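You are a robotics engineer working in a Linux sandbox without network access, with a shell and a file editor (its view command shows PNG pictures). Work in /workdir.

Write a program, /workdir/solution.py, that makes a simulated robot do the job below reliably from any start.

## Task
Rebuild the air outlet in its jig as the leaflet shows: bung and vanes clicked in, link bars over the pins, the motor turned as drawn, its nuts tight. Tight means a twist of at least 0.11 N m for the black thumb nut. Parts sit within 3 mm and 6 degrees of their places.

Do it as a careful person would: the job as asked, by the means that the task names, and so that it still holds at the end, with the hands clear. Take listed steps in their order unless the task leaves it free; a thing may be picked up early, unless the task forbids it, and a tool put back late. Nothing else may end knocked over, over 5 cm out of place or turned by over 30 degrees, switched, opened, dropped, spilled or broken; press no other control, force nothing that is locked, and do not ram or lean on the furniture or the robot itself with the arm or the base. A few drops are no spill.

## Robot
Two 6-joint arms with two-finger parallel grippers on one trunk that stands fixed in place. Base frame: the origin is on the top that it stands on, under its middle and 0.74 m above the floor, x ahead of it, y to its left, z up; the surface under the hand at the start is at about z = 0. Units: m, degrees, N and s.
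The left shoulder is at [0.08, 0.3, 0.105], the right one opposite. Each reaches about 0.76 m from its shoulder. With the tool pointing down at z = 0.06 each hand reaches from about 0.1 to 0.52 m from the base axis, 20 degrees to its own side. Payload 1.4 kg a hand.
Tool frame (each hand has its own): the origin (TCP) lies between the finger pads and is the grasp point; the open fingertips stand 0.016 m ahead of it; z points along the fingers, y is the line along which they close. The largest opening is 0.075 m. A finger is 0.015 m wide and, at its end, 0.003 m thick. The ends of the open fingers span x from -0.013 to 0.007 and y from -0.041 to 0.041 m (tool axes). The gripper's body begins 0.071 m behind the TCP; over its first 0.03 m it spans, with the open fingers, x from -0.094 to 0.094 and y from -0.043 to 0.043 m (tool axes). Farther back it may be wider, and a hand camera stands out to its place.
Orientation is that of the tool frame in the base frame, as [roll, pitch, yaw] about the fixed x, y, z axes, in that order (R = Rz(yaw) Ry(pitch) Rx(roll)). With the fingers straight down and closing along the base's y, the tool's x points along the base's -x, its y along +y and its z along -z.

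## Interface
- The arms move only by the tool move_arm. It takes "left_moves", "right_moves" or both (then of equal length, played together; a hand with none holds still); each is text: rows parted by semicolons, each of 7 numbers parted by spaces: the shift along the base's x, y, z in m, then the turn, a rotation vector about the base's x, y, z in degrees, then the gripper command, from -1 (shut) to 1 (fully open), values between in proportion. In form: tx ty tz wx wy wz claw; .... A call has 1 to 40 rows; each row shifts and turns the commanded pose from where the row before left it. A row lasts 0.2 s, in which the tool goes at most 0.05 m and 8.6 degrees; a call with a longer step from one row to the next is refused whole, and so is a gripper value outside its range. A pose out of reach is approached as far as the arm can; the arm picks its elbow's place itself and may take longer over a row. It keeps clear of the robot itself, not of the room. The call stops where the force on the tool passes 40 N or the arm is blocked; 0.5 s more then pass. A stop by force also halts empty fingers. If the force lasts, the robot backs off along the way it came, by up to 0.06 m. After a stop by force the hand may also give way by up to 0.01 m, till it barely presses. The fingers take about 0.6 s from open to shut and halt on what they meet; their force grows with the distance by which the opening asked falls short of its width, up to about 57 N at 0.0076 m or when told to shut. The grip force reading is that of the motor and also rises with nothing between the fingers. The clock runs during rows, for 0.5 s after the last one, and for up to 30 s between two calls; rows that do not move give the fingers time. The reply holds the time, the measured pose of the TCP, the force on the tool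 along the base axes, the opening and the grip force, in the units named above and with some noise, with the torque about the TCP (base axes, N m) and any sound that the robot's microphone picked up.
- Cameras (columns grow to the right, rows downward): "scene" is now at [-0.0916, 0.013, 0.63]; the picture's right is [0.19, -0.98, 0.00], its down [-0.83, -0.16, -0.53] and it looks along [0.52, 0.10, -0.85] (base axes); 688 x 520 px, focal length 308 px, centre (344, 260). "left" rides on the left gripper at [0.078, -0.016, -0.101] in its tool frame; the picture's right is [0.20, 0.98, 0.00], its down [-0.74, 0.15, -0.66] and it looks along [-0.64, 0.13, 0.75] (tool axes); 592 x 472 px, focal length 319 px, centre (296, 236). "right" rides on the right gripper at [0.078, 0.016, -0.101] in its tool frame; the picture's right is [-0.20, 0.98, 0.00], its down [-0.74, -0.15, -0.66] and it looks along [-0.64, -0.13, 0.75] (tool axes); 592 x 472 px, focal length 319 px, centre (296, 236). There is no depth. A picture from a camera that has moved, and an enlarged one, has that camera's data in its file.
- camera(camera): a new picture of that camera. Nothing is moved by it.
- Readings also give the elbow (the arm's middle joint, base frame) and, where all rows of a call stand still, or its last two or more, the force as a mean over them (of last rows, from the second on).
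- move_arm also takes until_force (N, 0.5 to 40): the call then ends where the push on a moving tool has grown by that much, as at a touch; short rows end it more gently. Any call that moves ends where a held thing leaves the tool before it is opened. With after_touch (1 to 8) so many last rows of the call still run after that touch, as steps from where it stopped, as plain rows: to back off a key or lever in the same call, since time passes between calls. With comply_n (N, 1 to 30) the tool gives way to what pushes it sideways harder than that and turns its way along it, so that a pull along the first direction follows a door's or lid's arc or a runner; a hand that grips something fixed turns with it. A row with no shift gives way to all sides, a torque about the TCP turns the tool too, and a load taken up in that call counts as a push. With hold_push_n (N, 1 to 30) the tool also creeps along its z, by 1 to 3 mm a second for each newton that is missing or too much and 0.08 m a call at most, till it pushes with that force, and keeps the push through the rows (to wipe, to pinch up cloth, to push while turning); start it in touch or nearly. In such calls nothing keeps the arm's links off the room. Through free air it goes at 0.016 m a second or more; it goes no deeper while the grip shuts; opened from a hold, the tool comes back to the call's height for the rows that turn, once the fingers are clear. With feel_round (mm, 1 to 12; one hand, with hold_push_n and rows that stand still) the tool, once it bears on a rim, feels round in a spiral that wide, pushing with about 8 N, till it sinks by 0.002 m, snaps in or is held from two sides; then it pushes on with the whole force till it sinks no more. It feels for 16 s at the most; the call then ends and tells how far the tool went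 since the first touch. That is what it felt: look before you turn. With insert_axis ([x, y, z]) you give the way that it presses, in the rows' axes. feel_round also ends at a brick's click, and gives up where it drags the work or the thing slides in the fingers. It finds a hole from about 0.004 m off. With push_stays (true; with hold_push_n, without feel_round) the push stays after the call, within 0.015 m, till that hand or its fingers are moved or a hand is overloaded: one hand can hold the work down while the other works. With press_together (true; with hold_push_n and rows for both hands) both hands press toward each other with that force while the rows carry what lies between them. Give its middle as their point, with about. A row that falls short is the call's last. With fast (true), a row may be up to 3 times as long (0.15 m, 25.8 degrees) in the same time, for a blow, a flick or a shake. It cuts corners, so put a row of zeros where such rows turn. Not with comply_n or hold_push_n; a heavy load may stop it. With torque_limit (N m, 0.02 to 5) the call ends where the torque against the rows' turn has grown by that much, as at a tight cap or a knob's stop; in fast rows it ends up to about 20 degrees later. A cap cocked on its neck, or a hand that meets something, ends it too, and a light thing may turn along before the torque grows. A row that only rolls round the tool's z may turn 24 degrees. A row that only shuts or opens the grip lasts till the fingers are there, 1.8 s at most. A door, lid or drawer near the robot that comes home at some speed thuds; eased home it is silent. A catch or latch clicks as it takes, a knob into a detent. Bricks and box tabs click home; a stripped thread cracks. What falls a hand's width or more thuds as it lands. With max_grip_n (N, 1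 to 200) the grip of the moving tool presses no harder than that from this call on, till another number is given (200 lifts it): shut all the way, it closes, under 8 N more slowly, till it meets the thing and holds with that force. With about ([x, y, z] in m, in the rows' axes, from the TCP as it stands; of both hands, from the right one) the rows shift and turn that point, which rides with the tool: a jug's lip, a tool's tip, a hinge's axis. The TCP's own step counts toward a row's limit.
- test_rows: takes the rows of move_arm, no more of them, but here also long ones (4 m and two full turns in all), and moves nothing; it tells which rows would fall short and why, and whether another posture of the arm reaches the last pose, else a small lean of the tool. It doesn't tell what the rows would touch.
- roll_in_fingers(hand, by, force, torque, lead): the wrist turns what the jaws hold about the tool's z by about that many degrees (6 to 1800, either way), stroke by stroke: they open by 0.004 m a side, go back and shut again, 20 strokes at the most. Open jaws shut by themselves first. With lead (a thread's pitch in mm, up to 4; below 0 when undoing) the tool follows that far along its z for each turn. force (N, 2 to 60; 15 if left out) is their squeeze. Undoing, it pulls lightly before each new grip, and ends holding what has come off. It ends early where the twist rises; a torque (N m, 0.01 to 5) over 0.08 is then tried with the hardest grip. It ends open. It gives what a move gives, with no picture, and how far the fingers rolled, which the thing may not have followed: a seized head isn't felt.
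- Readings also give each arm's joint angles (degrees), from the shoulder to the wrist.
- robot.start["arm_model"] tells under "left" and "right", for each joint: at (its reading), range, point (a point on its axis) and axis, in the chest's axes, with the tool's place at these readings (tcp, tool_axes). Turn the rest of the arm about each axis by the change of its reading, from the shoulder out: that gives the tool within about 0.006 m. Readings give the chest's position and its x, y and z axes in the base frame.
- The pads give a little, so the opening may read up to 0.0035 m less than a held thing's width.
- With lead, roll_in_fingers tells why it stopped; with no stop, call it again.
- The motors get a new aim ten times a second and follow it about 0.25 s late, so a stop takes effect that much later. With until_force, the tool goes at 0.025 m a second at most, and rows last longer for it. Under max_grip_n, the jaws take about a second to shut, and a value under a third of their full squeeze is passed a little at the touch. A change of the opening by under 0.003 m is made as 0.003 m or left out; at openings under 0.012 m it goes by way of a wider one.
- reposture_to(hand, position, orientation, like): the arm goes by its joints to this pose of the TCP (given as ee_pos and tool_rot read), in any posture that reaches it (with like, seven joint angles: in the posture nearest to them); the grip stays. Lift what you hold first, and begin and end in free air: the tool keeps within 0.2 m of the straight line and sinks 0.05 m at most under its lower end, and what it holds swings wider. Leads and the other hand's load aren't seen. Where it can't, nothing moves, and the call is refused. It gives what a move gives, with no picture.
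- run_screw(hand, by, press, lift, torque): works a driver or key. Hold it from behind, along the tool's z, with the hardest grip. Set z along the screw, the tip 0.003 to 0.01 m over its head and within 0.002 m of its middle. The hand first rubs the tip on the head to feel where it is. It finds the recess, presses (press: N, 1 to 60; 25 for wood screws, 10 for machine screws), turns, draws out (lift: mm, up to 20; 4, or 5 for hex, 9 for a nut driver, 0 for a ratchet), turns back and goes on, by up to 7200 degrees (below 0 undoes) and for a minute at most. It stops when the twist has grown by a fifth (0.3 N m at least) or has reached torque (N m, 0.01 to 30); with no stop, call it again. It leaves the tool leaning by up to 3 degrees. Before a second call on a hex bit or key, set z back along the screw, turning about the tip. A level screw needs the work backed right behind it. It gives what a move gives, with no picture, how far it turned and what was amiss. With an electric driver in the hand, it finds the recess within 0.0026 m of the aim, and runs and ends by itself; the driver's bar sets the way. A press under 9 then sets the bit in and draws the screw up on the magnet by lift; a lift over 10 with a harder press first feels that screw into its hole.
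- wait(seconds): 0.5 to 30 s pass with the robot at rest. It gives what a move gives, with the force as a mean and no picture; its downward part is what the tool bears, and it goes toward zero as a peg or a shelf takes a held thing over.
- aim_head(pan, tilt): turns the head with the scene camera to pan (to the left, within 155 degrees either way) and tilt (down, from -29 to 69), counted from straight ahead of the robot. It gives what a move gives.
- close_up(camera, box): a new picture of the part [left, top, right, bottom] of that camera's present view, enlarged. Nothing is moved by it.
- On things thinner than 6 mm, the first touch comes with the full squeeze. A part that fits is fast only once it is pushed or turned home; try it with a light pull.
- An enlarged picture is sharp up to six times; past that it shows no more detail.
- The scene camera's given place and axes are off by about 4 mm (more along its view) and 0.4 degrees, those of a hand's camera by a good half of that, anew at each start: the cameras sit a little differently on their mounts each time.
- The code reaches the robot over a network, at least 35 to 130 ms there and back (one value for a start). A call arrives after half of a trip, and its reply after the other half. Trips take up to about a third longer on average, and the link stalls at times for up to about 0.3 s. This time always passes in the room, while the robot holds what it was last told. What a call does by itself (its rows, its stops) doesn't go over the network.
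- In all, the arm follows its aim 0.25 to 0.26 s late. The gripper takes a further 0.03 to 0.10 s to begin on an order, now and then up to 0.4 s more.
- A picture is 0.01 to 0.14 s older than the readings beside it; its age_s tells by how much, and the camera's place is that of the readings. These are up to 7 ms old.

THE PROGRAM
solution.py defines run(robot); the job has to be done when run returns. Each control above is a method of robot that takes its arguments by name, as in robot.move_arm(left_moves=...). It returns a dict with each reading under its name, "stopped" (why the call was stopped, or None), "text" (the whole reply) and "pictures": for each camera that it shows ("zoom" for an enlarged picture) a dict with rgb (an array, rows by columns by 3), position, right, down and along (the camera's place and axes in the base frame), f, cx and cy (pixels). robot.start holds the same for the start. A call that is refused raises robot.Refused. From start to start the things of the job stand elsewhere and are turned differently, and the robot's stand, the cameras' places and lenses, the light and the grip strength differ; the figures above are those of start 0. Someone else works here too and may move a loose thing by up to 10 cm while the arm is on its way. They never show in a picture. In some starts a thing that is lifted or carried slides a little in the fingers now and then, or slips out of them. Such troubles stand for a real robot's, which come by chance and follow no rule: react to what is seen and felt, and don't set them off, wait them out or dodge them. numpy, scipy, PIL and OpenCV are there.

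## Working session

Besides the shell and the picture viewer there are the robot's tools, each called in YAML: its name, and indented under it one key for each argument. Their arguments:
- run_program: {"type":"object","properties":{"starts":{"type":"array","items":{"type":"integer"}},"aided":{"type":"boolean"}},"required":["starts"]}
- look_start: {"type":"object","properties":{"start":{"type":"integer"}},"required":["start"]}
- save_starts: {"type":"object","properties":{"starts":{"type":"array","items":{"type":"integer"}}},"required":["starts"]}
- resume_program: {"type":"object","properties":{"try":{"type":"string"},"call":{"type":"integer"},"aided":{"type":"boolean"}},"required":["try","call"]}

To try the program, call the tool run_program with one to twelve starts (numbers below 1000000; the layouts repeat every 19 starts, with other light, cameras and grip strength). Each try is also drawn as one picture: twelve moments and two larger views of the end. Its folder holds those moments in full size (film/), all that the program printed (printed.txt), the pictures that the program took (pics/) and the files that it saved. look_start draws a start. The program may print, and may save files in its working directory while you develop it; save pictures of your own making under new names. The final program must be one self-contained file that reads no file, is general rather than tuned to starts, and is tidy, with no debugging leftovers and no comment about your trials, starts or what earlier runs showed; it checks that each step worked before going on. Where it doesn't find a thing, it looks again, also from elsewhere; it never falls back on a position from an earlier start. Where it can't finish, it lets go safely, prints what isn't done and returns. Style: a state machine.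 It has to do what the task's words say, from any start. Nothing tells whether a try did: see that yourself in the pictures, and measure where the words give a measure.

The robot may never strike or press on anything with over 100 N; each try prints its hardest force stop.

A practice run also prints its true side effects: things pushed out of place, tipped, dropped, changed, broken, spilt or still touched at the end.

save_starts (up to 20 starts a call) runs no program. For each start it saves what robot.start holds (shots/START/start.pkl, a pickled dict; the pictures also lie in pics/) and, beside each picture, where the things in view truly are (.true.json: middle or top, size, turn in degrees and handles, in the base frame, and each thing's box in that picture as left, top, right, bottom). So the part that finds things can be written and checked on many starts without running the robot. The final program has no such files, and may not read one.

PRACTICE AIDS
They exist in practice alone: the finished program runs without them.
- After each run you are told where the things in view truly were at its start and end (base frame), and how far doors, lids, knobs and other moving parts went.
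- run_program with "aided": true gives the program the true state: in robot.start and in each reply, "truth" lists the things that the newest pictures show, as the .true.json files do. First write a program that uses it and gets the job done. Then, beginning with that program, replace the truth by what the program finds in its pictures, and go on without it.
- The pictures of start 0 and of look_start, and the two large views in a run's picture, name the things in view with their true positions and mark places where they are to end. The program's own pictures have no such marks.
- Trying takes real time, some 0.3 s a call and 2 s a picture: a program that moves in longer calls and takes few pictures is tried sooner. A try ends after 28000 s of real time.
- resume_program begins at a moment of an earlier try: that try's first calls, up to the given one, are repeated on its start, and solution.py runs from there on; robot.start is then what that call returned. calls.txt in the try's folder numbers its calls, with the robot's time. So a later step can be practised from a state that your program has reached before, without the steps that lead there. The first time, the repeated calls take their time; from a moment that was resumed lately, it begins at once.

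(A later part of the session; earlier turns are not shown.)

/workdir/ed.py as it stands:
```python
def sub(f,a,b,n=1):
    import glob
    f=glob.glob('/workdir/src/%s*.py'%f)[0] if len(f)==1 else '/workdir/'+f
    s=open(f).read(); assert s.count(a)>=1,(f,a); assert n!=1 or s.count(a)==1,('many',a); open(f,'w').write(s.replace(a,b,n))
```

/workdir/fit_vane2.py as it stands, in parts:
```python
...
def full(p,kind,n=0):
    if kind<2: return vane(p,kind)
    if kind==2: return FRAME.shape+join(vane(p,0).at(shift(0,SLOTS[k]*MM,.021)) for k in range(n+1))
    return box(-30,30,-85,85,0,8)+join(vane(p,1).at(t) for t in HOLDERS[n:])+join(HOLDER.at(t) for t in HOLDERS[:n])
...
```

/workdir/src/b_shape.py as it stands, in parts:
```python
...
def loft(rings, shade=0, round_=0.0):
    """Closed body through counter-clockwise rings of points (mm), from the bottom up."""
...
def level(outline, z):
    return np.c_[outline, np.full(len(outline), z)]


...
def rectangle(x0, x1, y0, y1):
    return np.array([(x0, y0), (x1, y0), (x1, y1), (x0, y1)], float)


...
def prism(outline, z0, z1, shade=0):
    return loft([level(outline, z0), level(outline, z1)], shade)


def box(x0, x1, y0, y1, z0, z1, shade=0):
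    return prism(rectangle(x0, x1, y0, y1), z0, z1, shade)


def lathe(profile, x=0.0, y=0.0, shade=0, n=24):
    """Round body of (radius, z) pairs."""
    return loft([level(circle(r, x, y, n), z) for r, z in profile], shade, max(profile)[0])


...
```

View /workdir/tmp/m.png

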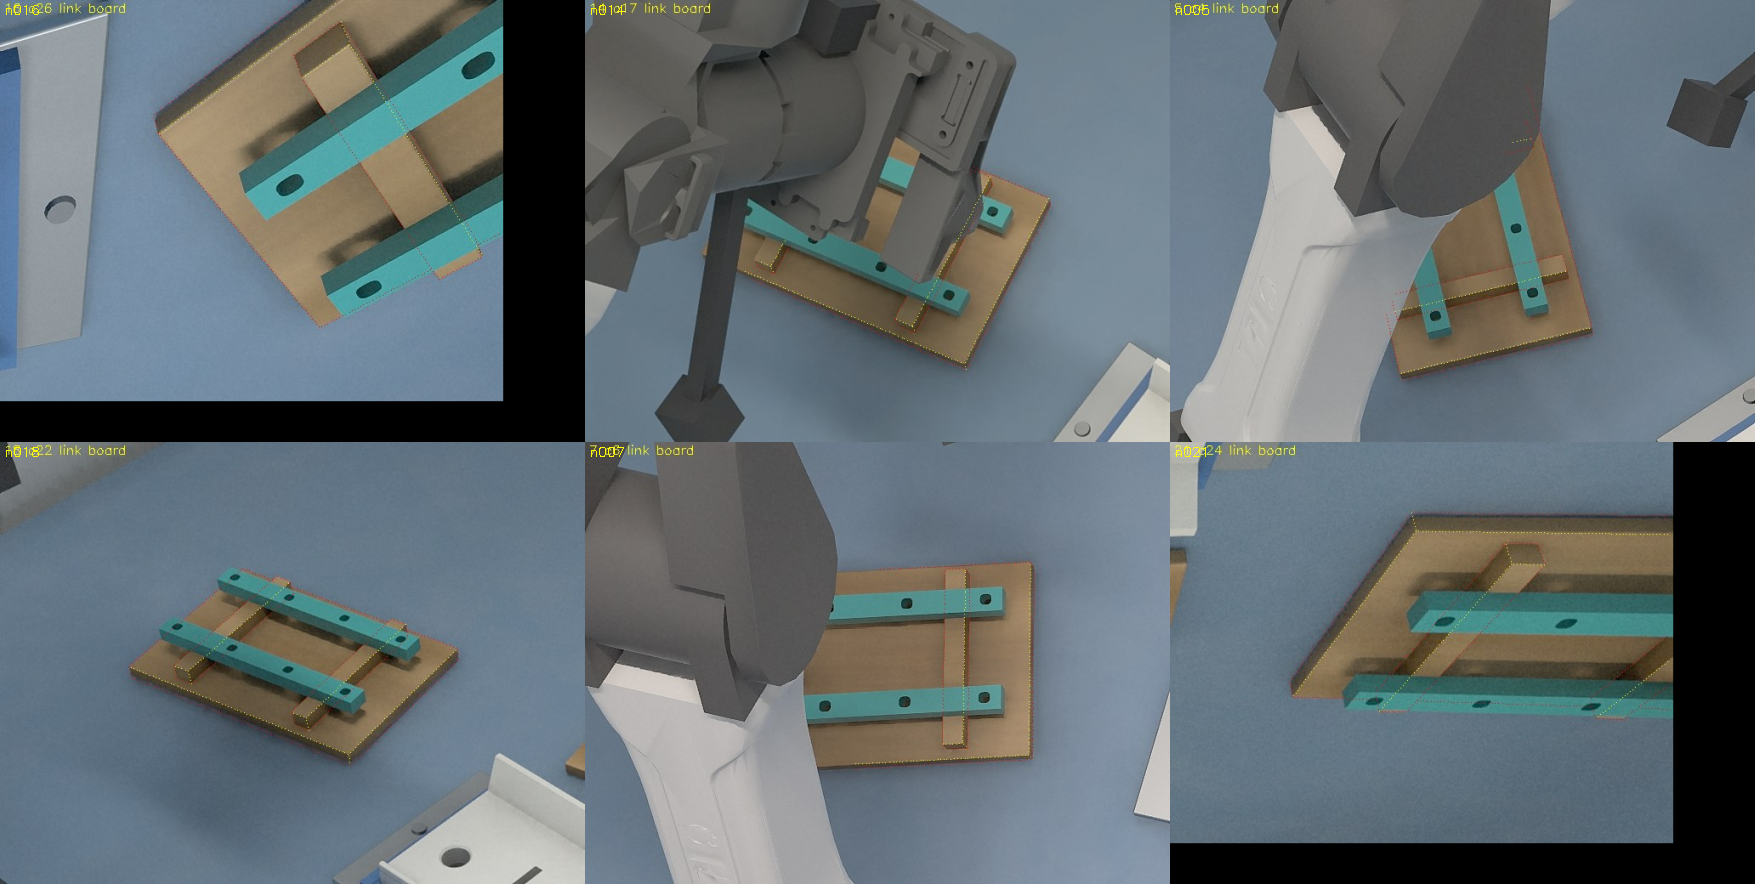

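```bash
cd /workdir; python3 - <<'EOF'
from ed import sub
sub('b','''    Each edge has two ends, the normals of its two faces, and a shade: +1 where the
    face seen is known to be brighter than what lies beyond, -1 darker, 0 unknown.
''','''    Each edge has two ends, the normals of its two faces, and a shade: 0 on a body,
    1 round a patch on a face, 2 round a hole, which is known to be darker.
''')
sub('b','def loft(rings, shade=0, round_=0.0):','def loft(rings, round_=0.0):')
sub('b','np.full(len(ends), shade)','np.zeros(len(ends))')
sub('b','''def prism(outline, z0, z1, shade=0):
    return loft([level(outline, z0), level(outline, z1)], shade)''','''def prism(outline, z0, z1):
    return loft([level(outline, z0), level(outline, z1)])''')
sub('b','''def box(x0, x1, y0, y1, z0, z1, shade=0):
    return prism(rectangle(x0, x1, y0, y1), z0, z1, shade)''','''def box(x0, x1, y0, y1, z0, z1):
    return prism(rectangle(x0, x1, y0, y1), z0, z1)''')
sub('b','def lathe(profile, x=0.0, y=0.0, shade=0, n=24):','def lathe(profile, x=0.0, y=0.0, n=24):')
sub('b','for r, z in profile], shade, max(profile)[0])','for r, z in profile], max(profile)[0])')
EOF
git -C /workdir status >/dev/null 2>&1 || echo nogit; cat tmp/truth.py; grep -n "FINGER\], -1" src/c_models.py; sed -n 160,171p src/d_fit.py
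```

```text
nogit
from dev import *
import re
def parse(line):
    return [(m[0].strip(),np.array(eval(m[1])),float(m[2])) for m in re.findall(r'([a-z ]+) middle (\[.*?\]), turned (\S+) degrees',line)]
def true_pose(name,c,yaw,tilt=0):
    c=np.array(c,float); y=yaw*DEG
    if name=='outlet frame': return FRAMES,flat_pose(c[0],c[1],0,y+np.pi/2)
    if name=='vane board': return RACKS,flat_pose(c[0],c[1],0,y+np.pi/2)
    if name=='link board': return RAIL_BOARDS,flat_pose(c[0],c[1],0,y+np.pi/2)
    if name=='motor board': return TRAYS,flat_pose(c[0],c[1],0,y+np.pi/2)
    if name=='link bar': return BARS,flat_pose(c[0],c[1],c[2]-.004,y+np.pi/2)
    if name=='drain bung': return BUNGS,flat_pose(c[0],c[1],c[2]-.013,0)
    if name=='swing motor': return MOTORS,flat_pose(c[0],c[1],c[2]-.011,y+np.pi/2)@shift(0,.003,0)
    if name=='black thumb nut': return NUTS,flat_pose(*c,y)@turn(EY,-90*DEG)@shift(0,0,-.0115)
    if name=='air vane': return VANES,flat_pose(c[0],c[1],c[2]-.022,y+np.pi/2)@shift(.004,0,0)
    return None,None
Y0={0:55,1:-45,2:45,3:5,4:-195,5:105,6:5,7:5,8:5,9:5,10:105,11:-45,12:-95,13:-95,14:5,15:5,16:5,17:55,18:5}
X0={1:268,5:268,11:268,16:268}
LEAF={0:(567,-29,6),1:(503,91,0),2:(497,44,-1),3:(562,-99,-7),4:(560,-100,15),5:(493,143,-2),6:(529,-20,6),7:(538,-72,3),8:(559,-6,3),9:(558,143,-10),10:(558,186,-5),11:(487,-20,-2),12:(542,-151,6),13:(539,7,4),14:(543,-29,-6),15:(536,83,9),16:(500,100,9),17:(514,61,6),18:(561,-61,7)}
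def true_list(n):
    th={}
    for f in glob.glob('/workdir/shots/%d/pics/*.true.json'%n):
        for t in json.load(open(f))['things']: th[(t['name'],tuple(t['centre']))]=t
    L=[(FRAMES,flat_pose(X0.get(n,318)*MM,Y0[n]*MM,0,0)),(LEAFLETS,flat_pose(LEAF[n][0]*MM,LEAF[n][1]*MM,0,LEAF[n][2]*DEG))]
    vs=[]
    for t in th.values():
        k,T=true_pose(t['name'],t['centre'],t['yaw'])
        if k is VANES: vs.append(T)
        elif k in (TRAYS,BUNGS,MOTORS,NUTS,BARS): L.append((k,T))
    while vs:
        g=[v for v in vs if abs(yaw_of(v)-yaw_of(vs[0]))<1e-3 and np.linalg.norm(v[:3,3]-vs[0][:3,3])<.13]; vs=[v for v in vs if not any(v is u for u in g)]
        L.append((RACKS,flat_pose(*np.mean([v[:2,3] for v in g],0),0,yaw_of(g[0]))))
    b=[T for k,T in L if k is BARS]
    if b: L.append((RAIL_BOARDS,flat_pose(*np.mean([v[:2,3] for v in b],0),0,yaw_of(b[0]))))
    return L
def fill(w,n,kinds={}):
    y0=Y0[n]*MM
    for k,T in true_list(n):
        l=[t for t in w.lost() if t.kind.name==k.name]
        if l: w.move(l[0],T)
    C=w.CELLS; w.table=(C[...,0]<.79)&(C[...,1]<max(.49,y0+.6))&(C[...,1]>min(-.51,y0-.6)); w.bare=w.table&(np.hypot(C[...,0]-.04,abs(C[...,1])-.3)>.11)&(np.hypot(C[...,0],C[...,1])>.07)
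    return w
def true_world(n): return fill(World(),n)
class R:
    def __init__(s,n): s.start=pickle.load(open('/workdir/shots/%d/start.pkl'%n,'rb'))
109:                       for z, near, far, a, b in FINGER], -1).only(lambda x, y, z: z > -38)
        self.pixels = pixels[keep]
        self.points = apply(inv(placed), points[keep])
        self.across = unit(run[keep])[:, ::-1] * (1, -1)
        outward = seen.normals[self.edge].sum(1)
        outward = picture.project(points[keep] + 1e-4 * outward) - self.pixels
        is_rim = rim[self.edge]
        side = np.where(is_rim, 1.0, np.sign(np.sum(outward * self.across, 1)) + 1e-9)
        self.across *= np.sign(side)[:, None]
        border = is_rim | (facing[self.edge, 0] != facing[self.edge, 1])
        self.shade = np.sign(shape.shade[self.edge]) * border
        self.border = border
```

```bash
cd /workdir; wc -l src/*.py exp/*.py
```

```text
   111 src/a_head.py
   187 src/b_shape.py
   143 src/c_models.py
   346 src/d_fit.py
   358 src/e_arm.py
   116 src/f_kinds.py
   144 src/g_world.py
   190 src/h_plan.py
   101 src/i_scout.py
   487 src/j_job.py
   132 exp/dbg.py
    37 exp/e1.py
    33 exp/e2.py
    25 exp/e3.py
    38 exp/e4.py
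    99 exp/e5.py
     6 exp/e6.py
    17 exp/feel.py
    12 exp/surv.py
    41 exp/tr.py
    42 exp/x0.py
  2665 total
```

```bash
cd /workdir; cat src/a_head.py src/b_shape.py src/c_models.py
```

```text
"""Rebuilds the air conditioner outlet in its jig: bung, vanes, link bars, motor, nuts.

Parts are found in the pictures by fitting the outlines of small 3-D models.  The hand
cameras see the held part and the outlet frame together, and the arms are steered by
the difference between the two, with their joint friction made up for.  Units: m, rad.
"""
from contextlib import suppress
from enum import Enum, auto

import cv2
import numpy as np
from scipy import ndimage
from scipy.linalg import block_diag
from scipy.sparse.csgraph import dijkstra
from scipy.spatial import ConvexHull
from scipy.spatial.transform import Rotation

MM = 1e-3
DEG = np.pi / 180
EX, EY, EZ = np.eye(3)
OPEN = 75 * MM


# ---------------------------------------------------------------------------- poses

def rot(vector):
    """Rotation matrix of a rotation vector."""
    return cv2.Rodrigues(np.array(vector, float))[0]


def rotvec(matrix):
    return Rotation.from_matrix(matrix[:3, :3]).as_rotvec()


def square(matrix):
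    """The rotation nearest to a matrix of rounded numbers."""
    return Rotation.from_matrix(np.array(matrix, float)).as_matrix()


def unit(v):
    v = np.asarray(v, float)
    return v / (np.linalg.norm(v, axis=-1, keepdims=True) + 1e-12)


def wrap(angle):
    return (angle + np.pi) % (2 * np.pi) - np.pi


def pose(position=(0, 0, 0), rotation=None):
    t = np.eye(4)
    t[:3, 3] = position
    if rotation is not None:
        t[:3, :3] = rotation
    return t


def shift(x=0.0, y=0.0, z=0.0):
    return pose((x, y, z))


def turn(axis, angle):
    return pose(rotation=rot(np.asarray(axis) * angle))


def flat_pose(x, y, z, yaw):
    """The pose, or poses, of a thing that is only turned about the vertical."""
    x, y, z, yaw = np.broadcast_arrays(x, y, z, yaw)
    c, s, o = np.cos(yaw), np.sin(yaw), np.zeros(x.shape)
    return np.stack([c, -s, o, x, s, c, o, y, o, o, o + 1, z, o, o, o, o + 1], -1).reshape(x.shape + (4, 4))


def yaw_of(t):
    return np.arctan2(t[1, 0], t[0, 0])


def inv(t):
    return pose(-t[:3, :3].T @ t[:3, 3], t[:3, :3].T)


def apply(t, points):
    return np.asarray(points, float) @ t[:3, :3].T + t[:3, 3]


def offset(six):
    """Pose of a shift and a rotation vector."""
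    return pose(six[:3], rot(six[3:]))


def as_six(t):
    return np.r_[t[:3, 3], rotvec(t)]


def close_to(a, b, distance, angle):
    """Whether two poses differ by less than a distance along each axis and an angle."""
    return np.all(np.abs(a[:3, 3] - b[:3, 3]) < distance) and np.linalg.norm(rotvec(inv(a) @ b)) < angle


def adjoint(t):
    """Turns a small shift and turn, given in the axes t, into the same motion in those t stands in."""
    r = t[:3, :3]
    return np.block([[r, np.cross(t[:3, 3], r.T).T], [0 * r, r]])


def spread(*values, of=None):
    """Covariance of three errors in mm and three in degrees.

    They are along and about a thing's own axes or, given its pose, the axes it stands in.
    """
    axes = np.kron(np.eye(2), np.eye(3) if of is None else of[:3, :3])
    return axes.T @ np.diag(np.square(np.multiply(values, [MM, MM, MM, DEG, DEG, DEG]))) @ axes


# --------------------------------------------------------------------------- shapes

class Shape:
    """Edges to look for in a picture, triangles that hide them, and solids to keep clear of.

    Each edge has two ends, the normals of its two faces, and a shade: 0 on a body,
    1 round a patch on a face, 2 round a hole, which is known to be darker.
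    Each solid is a box: its pose, then its half sizes and the radius of its upright edges.
    """

    def __init__(self, ends=(), normals=(), shade=(), triangles=(), solids=()):
        self.ends = np.reshape(ends, (-1, 2, 3))
        self.normals = np.reshape(normals, (-1, 2, 3))
        self.shade = np.reshape(shade, -1)
        self.triangles = np.reshape(triangles, (-1, 3, 3))
        self.solids = np.reshape(solids, (-1, 4, 5))

    def __add__(self, other):
        return join([self, other])

    def at(self, t):
        return Shape(apply(t, self.ends), self.normals @ t[:3, :3].T, self.shade, apply(t, self.triangles),
                     np.concatenate([t @ self.solids[..., :4], self.solids[..., 4:]], 2))

    def mute(self):
        """The same body as a mere obstacle."""
        return Shape(triangles=self.triangles, solids=self.solids)

    def lines(self):
        return Shape(self.ends, self.normals, self.shade)

    def only(self, test):
        """Keeps the edges whose middle (x, y, z in mm) passes the test."""
        keep = test(*(self.ends.mean(1) / MM).T)
        return Shape(self.ends[keep], self.normals[keep], self.shade[keep], self.triangles, self.solids)

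    def distance(self, points, radii=0.0, most=0.03):
        """How far balls keep from the solids; any distance beyond the most counts as that."""
        flat = points.reshape(-1, 3)
        radii = np.broadcast_to(radii, points.shape[:-1]).ravel()
        low, high = (flat.T + k * (radii + most) for k in (-1, 1))
        out = np.full(len(flat), most)
        for solid in self.solids:
            axes, middle, half, round_ = solid[:3, :3], solid[:3, 3], solid[:3, 4], solid[3, 4]
            near = np.flatnonzero(low[2] < middle[2] + np.abs(axes[2]) @ half)
            for k, extent in enumerate(np.abs(axes[:2]) @ half):
                near = near[(low[k, near] < middle[k] + extent) & (high[k, near] > middle[k] - extent)]
            x, y, z = (np.abs((flat[near] - middle) @ axes) - half + (round_, round_, 0)).T
            out[near] = np.minimum(out[near], beyond(beyond(x, y) - round_, z) - radii[near])
        return out.reshape(points.shape[:-1])


def beyond(a, b):
    """Signed distance from a square corner, given those from its two sides."""
    return np.hypot(np.maximum(a, 0), np.maximum(b, 0)) + np.minimum(np.maximum(a, b), 0)


def join(shapes):
    return Shape(*(np.concatenate(part) for part in zip(*(vars(s).values() for s in [Shape(), *shapes]))))


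def solid(low, high, round_=0.0):
    """A box to keep clear of, between two corners (m)."""
    return Shape(solids=np.c_[pose(np.add(low, high) / 2), np.r_[np.subtract(high, low) / 2, round_]])


def cover(outline):
    """Splits a simple counter-clockwise polygon into triangles of indices."""
    def area(a, b, c):
        return (b[0] - a[0]) * (c[1] - a[1]) - (b[1] - a[1]) * (c[0] - a[0])

    left, out = list(range(len(outline))), []
    while len(left) > 2:
        for k in range(len(left)):
            ear = [left[k - 2], left[k - 1], left[k]]
            a, b, c = outline[ear]
            if area(a, b, c) >= 0 and not any(
                    min(area(a, b, p), area(b, c, p), area(c, a, p)) > 0
                    for p in outline[[i for i in left if i not in ear]]):
                break
        out.append(ear)
        left.remove(ear[1])
    return out


def loft(rings, round_=0.0):
    """Closed body through counter-clockwise rings of points (mm), from the bottom up."""
    rings = np.array(rings, float) * MM
    ahead = np.roll(rings, -1, 1)
    side = unit(np.cross(ahead[1:] - rings[:-1], rings[1:] - ahead[:-1]))
    lids = np.broadcast_to(EZ, (1,) + rings.shape[1:])
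    faces = np.concatenate([-lids, side, lids])
    ends = [np.stack([rings, ahead], 2), np.stack([rings[:-1], rings[1:]], 2)]
    normals = [np.stack([faces[:-1], faces[1:]], 2), np.stack([np.roll(side, 1, 1), side], 2)]
    ends, normals = (np.concatenate([a.reshape(-1, 2, 3) for a in x]) for x in (ends, normals))
    walls = [np.stack([rings[:-1], ahead[:-1], ahead[1:]], 2),
             np.stack([rings[:-1], ahead[1:], rings[1:]], 2)]
    lid = np.array(cover(rings[0, :, :2]))
    triangles = [w.reshape(-1, 3, 3) for w in walls] + [rings[-1][lid], rings[0][lid[:, ::-1]]]
    return Shape(ends, normals, np.zeros(len(ends)), np.concatenate(triangles),
                 solid(rings.min((0, 1)), rings.max((0, 1)), round_ * MM).solids)


def level(outline, z):
    return np.c_[outline, np.full(len(outline), z)]


def circle(radius, x=0.0, y=0.0, n=24):
    a = (np.arange(n) + 0.5) * 2 * np.pi / n
    radius *= 2 / (1 + np.cos(np.pi / n))
    return np.c_[x + radius * np.cos(a), y + radius * np.sin(a)]


def rectangle(x0, x1, y0, y1):
    return np.array([(x0, y0), (x1, y0), (x1, y1), (x0, y1)], float)


def rounded(half_x, half_y, radius, x=0.0, y=0.0):
    a = (np.arange(4)[:, None] + np.linspace(0, 1, 4)) * np.pi / 2
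    corner = np.array([(1, 1), (-1, 1), (-1, -1), (1, -1)]) * (half_x - radius, half_y - radius)
    return (corner[:, None] + radius * np.stack([np.cos(a), np.sin(a)], 2)).reshape(-1, 2) + (x, y)


def prism(outline, z0, z1):
    return loft([level(outline, z0), level(outline, z1)])


def box(x0, x1, y0, y1, z0, z1):
    return prism(rectangle(x0, x1, y0, y1), z0, z1)


def lathe(profile, x=0.0, y=0.0, n=24):
    """Round body of (radius, z) pairs."""
    return loft([level(circle(r, x, y, n), z) for r, z in profile], max(profile)[0])


def hole(outline, z, dark=True):
    """Rim of a hole, or of a patch that need not be dark, in a level face."""
    ring = level(outline, z) * MM
    ahead = np.roll(ring, -1, 0)
    wall = unit(np.cross(EZ, ahead - ring))
    return Shape(np.stack([ring, ahead], 1), np.stack([np.tile(EZ, (len(ring), 1)), wall], 1),
                 np.full(len(ring), 1 + dark))


def hull(points):
    """Convex obstacle round some points (mm)."""
    points = np.array(points, float) * MM
    h = ConvexHull(points)
    t = points[h.simplices]
    flip = np.sum(np.cross(t[:, 1] - t[:, 0], t[:, 2] - t[:, 0]) * h.equations[:, :3], 1) < 0
    t[flip] = t[flip, ::-1]
    return Shape(triangles=t)


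def dots(shape, n=40):
    """Points spread over a shape's faces, with their normals."""
    a, b, c = shape.triangles.transpose(1, 0, 2)
    normal = np.cross(b - a, c - a)
    area = np.cumsum(np.linalg.norm(normal, axis=1))
    k = np.searchsorted(area, (np.arange(n) + 0.5) / n * area[-1])
    u, v = (np.arange(n)[:, None] * (0.7549, 0.5698) % 1).T[..., None]
    u, v = np.where(u + v > 1, 1 - u, u), np.where(u + v > 1, 1 - v, v)
    return a[k] + u * (b - a)[k] + v * (c - a)[k], unit(normal[k])


def spots(xs, ys, z):
    """A grid of points (mm) on a level face."""
    points = np.array([(x, y, z) for x in xs for y in ys], float) * MM
    return points, np.tile(EZ, (len(points), 1))


def rim(half_x, half_y, away=9):
    """A patch of bare table round a board."""
    x, y = half_x + away, half_y + away
    sides = spots((-x, x), (-half_y, 0, half_y), 0), spots((-half_x, 0, half_x), (-y, y), 0)
    return "table", 1, tuple(map(np.concatenate, zip(*sides)))


class Model:
    """A shape with patches of colour: (name of the colour, weight, points and normals)."""

    def __init__(self, shape, *patches):
        self.shape, self.patches = shape, patches



# ---------------------------------------------------------------- the parts (in mm)
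# The frame's axes: origin on the table under its middle, x toward its back wall,
# y toward the drain hole, z up.

DECK = 21.0
SLOTS = (165, 127, 89, 51, -3, -41, -79, -117)
DRAIN = (-13.0, 203.0)
WELL = (0.0, -178.0)
STUDS = (27.0, -27.0)

FRAME_BODY = join([
    box(-43, 43, -225, 225, 5, DECK),
    loft([level(rectangle(32, 43, -140, 225), DECK), level(rectangle(40, 43, -140, 225), 39)]),
    box(-43, -40, -140, 225, DECK, 25),
    box(-40, 34, -140, -137, DECK, 33),
    box(-52.7, 52.7, -253, 253, 0, 5),
    box(-50.4, 50.4, 226.4, 232.4, 5, 14),
    box(-50.4, 50.4, -232.4, -226.4, 5, 14)])
JIG_RIM = join([box(*x, -232, 232, 5, 14) for x in ((-51, -43), (43, 51))]
               + [box(-51, 51, *y, 5, 14) for y in ((-233, -225), (225, 233))])
SLOT_RIMS = [hole(rectangle(-8.5, 8.5, y - 2.5, y + 2.5), DECK) for y in SLOTS]
DRAIN_RIM = hole(circle(7.15, *DRAIN), DECK - 0.5)
WELL_RIM = hole(circle(17.75, *WELL, n=36), DECK - 0.5)
STUD_PINS = [lathe([(2, DECK), (2, 34), (1, 35.2)], x, WELL[1], n=12) for x in STUDS]
FRAME_LINES = join([
    FRAME_BODY.only(lambda x, y, z: (abs(y) > 224) & (abs(x) < 30) & (z > 3) & (abs(y) != 226.4)),
    FRAME_BODY.only(lambda x, y, z: (z > 38) & (x > 42.5)),
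    box(-43, 43, -225, -142, 5, DECK).only(lambda x, y, z: (abs(x) > 42) & (z > 20))]).lines()
FRAME_FACES = FRAME_BODY.mute() + join(SLOT_RIMS + STUD_PINS) + DRAIN_RIM + WELL_RIM + FRAME_LINES
FRAME = Model(
    FRAME_FACES,
    ("white", 6, spots((-30, -15, 15, 26), np.linspace(-218, 218, 10), DECK)),
    ("white", 2, spots((0,), np.add.outer(SLOTS, (-10, 10)).ravel(), DECK)),
    ("hollow", 4, spots((-4, 4), SLOTS, DECK)),
    ("hollow", 1, spots((-8, 8), (WELL[1] - 8, WELL[1] + 8), DECK)),
    ("hollow", 0.7, spots(DRAIN[:1], DRAIN[1:], DECK)),
    ("blue", 1, spots((-30, 0, 30), (-229.4, 229.4), 14)),
    ("table", 3, spots((-70,), np.linspace(-240, 240, 9), 0)),
    ("table|wood", 2, spots((95,), np.linspace(-240, 240, 9), 0)),
    ("table|wood", 3, spots((-30, 0, 30), (-272, 272), 0)))

# A vane's axes: origin under its collar, in the middle of the tongue; x toward its pin.
BLADE = prism(np.array([(22, 3), (24, 8), (24, 40), (6, 40), (2, 52), (-8, 56), (-22, 52), (-30, 40),
                        (-32, 30), (-26, 12), (-12, 3)], float), -1.6, 1.6).at(turn(EX, 90 * DEG))
PIN = 17.9
VANE_BODY = join([BLADE, prism(rounded(13.85, 5.9, 2.8), 0, 2.9), lathe([(3.4, 37), (3.4, 40)], PIN, n=12),
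                  lathe([(1.8, 40), (1.8, 51), (0.3, 54)], PIN, n=12)])
TONGUE = loft([level(rectangle(-x, x, -y, y), z)
               for x, y, z in ((7.1, 1.1, -10.4), (8.25, 2.25, -8), (8.25, 2.25, 0))])
VANE = Model(VANE_BODY + TONGUE, ("black|grey", 1, dots(VANE_BODY, 60)))

# A link bar lies along its y.  The motor's ears lie along its x, its plug on its -y side.
BAR_BODY = box(-6, 6, -65, 65, 0, 8)
BAR = Model(BAR_BODY + join(hole(rounded(2.7, 2.7, 2, 0, y), 8) for y in (-57, -19, 19, 57)),
            ("teal", 1, dots(BAR_BODY, 60)))

EAR = 12.4
PLUG = box(-7.9, 7.9, -23.3, -15, 12.4, 21.3)
MOTOR = Model(
    join([lathe([(16.15, 0), (17.45, 1.7), (17.45, 21), (16.75, 22)], n=36), PLUG,
          hole(rectangle(-4, 4, -9, 13), 22, dark=False)]
         + [box(*sorted((16 * k, 33 * k)), -6.1, 6.1, 11, EAR) + hole(rounded(2.65, 2.65, 2, 27 * k), EAR)
            for k in (1, -1)]),
    ("blue", 2, spots((-5, 0, 5), (-21.5, -19), 21.4)),
    ("metal", 2, spots((-12, -7, 7, 12), (-10, 0, 10), 22)),
    ("metal", 1, spots((-31, -21, 21, 31), (-4, 4), EAR)),
    ("table|wood", 1, spots((-28, 28), (-20, 20), 6)))

# The bung and a nut stand on their origin, as they do when fitted.
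BUNG_BODY = join([lathe([(5.5, 0), (7, 2.5), (7, 10.6)]), lathe([(11, 10.6), (11, 13.6)]),
                  lathe([(8, 13.6), (8, 25), (7, 26)])])
BUNG = Model(BUNG_BODY, ("red", 1, dots(BUNG_BODY, 60)))
SLEEVE, HEAD = lathe([(5.5, 0), (5.5, 12)]), lathe([(8.95, 12), (8.95, 23)])
NUT = Model(SLEEVE + HEAD + hole(circle(2.25, n=12), 23),
            ("brass", 1, dots(lathe([(5.5, 0), (5.5, 8)]), 30)), ("black|grey", 1, dots(HEAD, 40)))

# The wooden boards that the parts come on, and the leaflet, which leans back.
HOLDERS = [shift(0, y * MM, 20 * MM) for y in (60, 20, -20, -60)]
RACK_BODY = box(-30, 30, -85, 85, 0, 8) + join(box(-13.8, 13.8, -7.8, 7.8, -12, 0).mute().at(t) for t in HOLDERS)
RACK = Model(RACK_BODY, ("wood", 3, spots((-24, 0, 24), (-78, -40, 0, 40, 78), 8)), rim(30, 85))
RAIL_SEATS = [shift(x * MM, 0, 17 * MM) for x in (-25, 25)]
RAILS = Model(box(-50, 50, -75, 75, 0, 8) + join(box(-45, 45, y - 5, y + 5, 8, 17) for y in (-40, 40)),
              ("wood|teal", 3, spots((-44, 0, 44), (-68, -20, 20, 68), 8)), rim(50, 75),
              ("teal", 1, spots((-25, 25), (-50, 0, 50), 25)))
COLLAR = (29.1, -31.2)
TRAY = Model(join([box(-55.4, 55.4, -75, 75, 0, 8), lathe([(12.1, 8), (12.1, 19.7)], *COLLAR),
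                   hole(circle(7.4, *COLLAR), 19.7)]
                  + [lathe([(1.6, 8), (1.6, 15)], -32, y, n=8).mute() for y in (0, -48)]),
             ("wood", 3, spots((-48, -16, 16, 48), (-68, -23, 23, 68), 8)), rim(55, 75))
LEAN = shift(z=3 * MM) @ turn(EY, -60 * DEG)
LEAFLET = Model(box(0, 297, -210, 210, -1, 0).at(LEAN) + box(60, 160, -210, 210, 0, 100).mute(),
                ("white", 3, tuple(p @ LEAN[:3, :3].T for p in
                                   spots((15, 90, 170, 240), np.linspace(-195, 195, 7), 2))),
                ("table", 2, spots((-18,), np.linspace(-200, 200, 9), 0)),
                ("table", 1, spots((10, 30), (-235, 235), 0)))

# A finger from its root to its tip: z, the near and far x, and the inner and outer y.
FINGER = [(-42, 6.7, -55, 2.3, 19.3), (-25, 6.5, -40.1, 1.4, 12.35), (-11.6, 6.75, -26.9, 0.27, 6.65),
          (4, 6.3, -14.6, -0.15, 4.4), (14.5, 6.1, -4.75, -0.1, 2.5), (16, 2.5, -4.5, 0.5, 2)]


def fingers(gap):
    """The gripper as its own camera sees it, in tool axes."""
    half = gap / MM / 2
    shape = box(-94, 14, -50, 50, -120, -59).mute()
    for side in (1, -1):
        shape += loft([level(rectangle(far, near, *sorted((side * (half + a), side * (half + b)))), z)
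                       for z, near, far, a, b in FINGER], -1).only(lambda x, y, z: z > -38)
        shape += hull([(x, side * (half + y), z) for z, near, far, outer in
                       ((-41, 7, -56, 20), (-52, 8, -94, 28), (-70, 8, -94, 28))
                       for x in (near, far) for y in (2, outer)])
    return shape



# Balls (x, y, z, radius) that cover the left arm's links when it stands upright, and its gripper.
LINK_BALLS = [
    [(0, 0, 35, 52), (20, 0, 105, 56)],
    [(20, 0, 165, 42), (20, 0, 220, 38), (20, 0, 275, 42), (20, 0, 325, 52), (20, 0, 369, 64)],
    [(-45, 0, 400, 62), (-40, 0, 480, 40), (-40, 0, 545, 40), (-40, 0, 614, 48)],
    [(-75, 0, 650, 38), (-90, 0, 688, 42)],
    [(-40, 0, 688, 40), (-40, -35, 688, 38)]]
GRIPPER_BALLS = [(x, y, -80, 23) for x in (-75, -43, -10) for y in (-29, 0, 29)] + [
    (-44, 0, -108, 38), (5, 0, -112, 20), (40, -8, -112, 20), (84, -16, -108, 29)]
BASE_PLATE = box(-36, 36, -100, 100, 0, 8)
MAST_BALLS = np.array([(0, 0, 20, 55), (0, 0, 65, 48)] + [(-k * 13, 0, 75 + k * 38, 30) for k in range(1, 13)]) * MM


def finger_balls(gap):
    """Balls (m) that fill both fingers, in tool axes."""
    table = np.array(FINGER[:-1])
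    table = np.r_[[(-56, 8, -94, 2, 28)], table]
    balls = []
    for z, n in ((14.7, 3), (9.5, 3), (4, 4), (-4, 4), (-12, 4), (-25, 4), (-39, 4), (-54, 4)):
        near, far, inner, outer = (np.interp(z, table[:, 0], column) for column in table.T[1:])
        r = (outer - inner) / 2
        balls += [(x, side * (gap / MM / 2 + inner + r), z, r)
                  for x in np.linspace(near - r, far + r, n) for side in (1, -1)]
    return np.array(balls) * MM


FINGER_BALLS = finger_balls(0)
```

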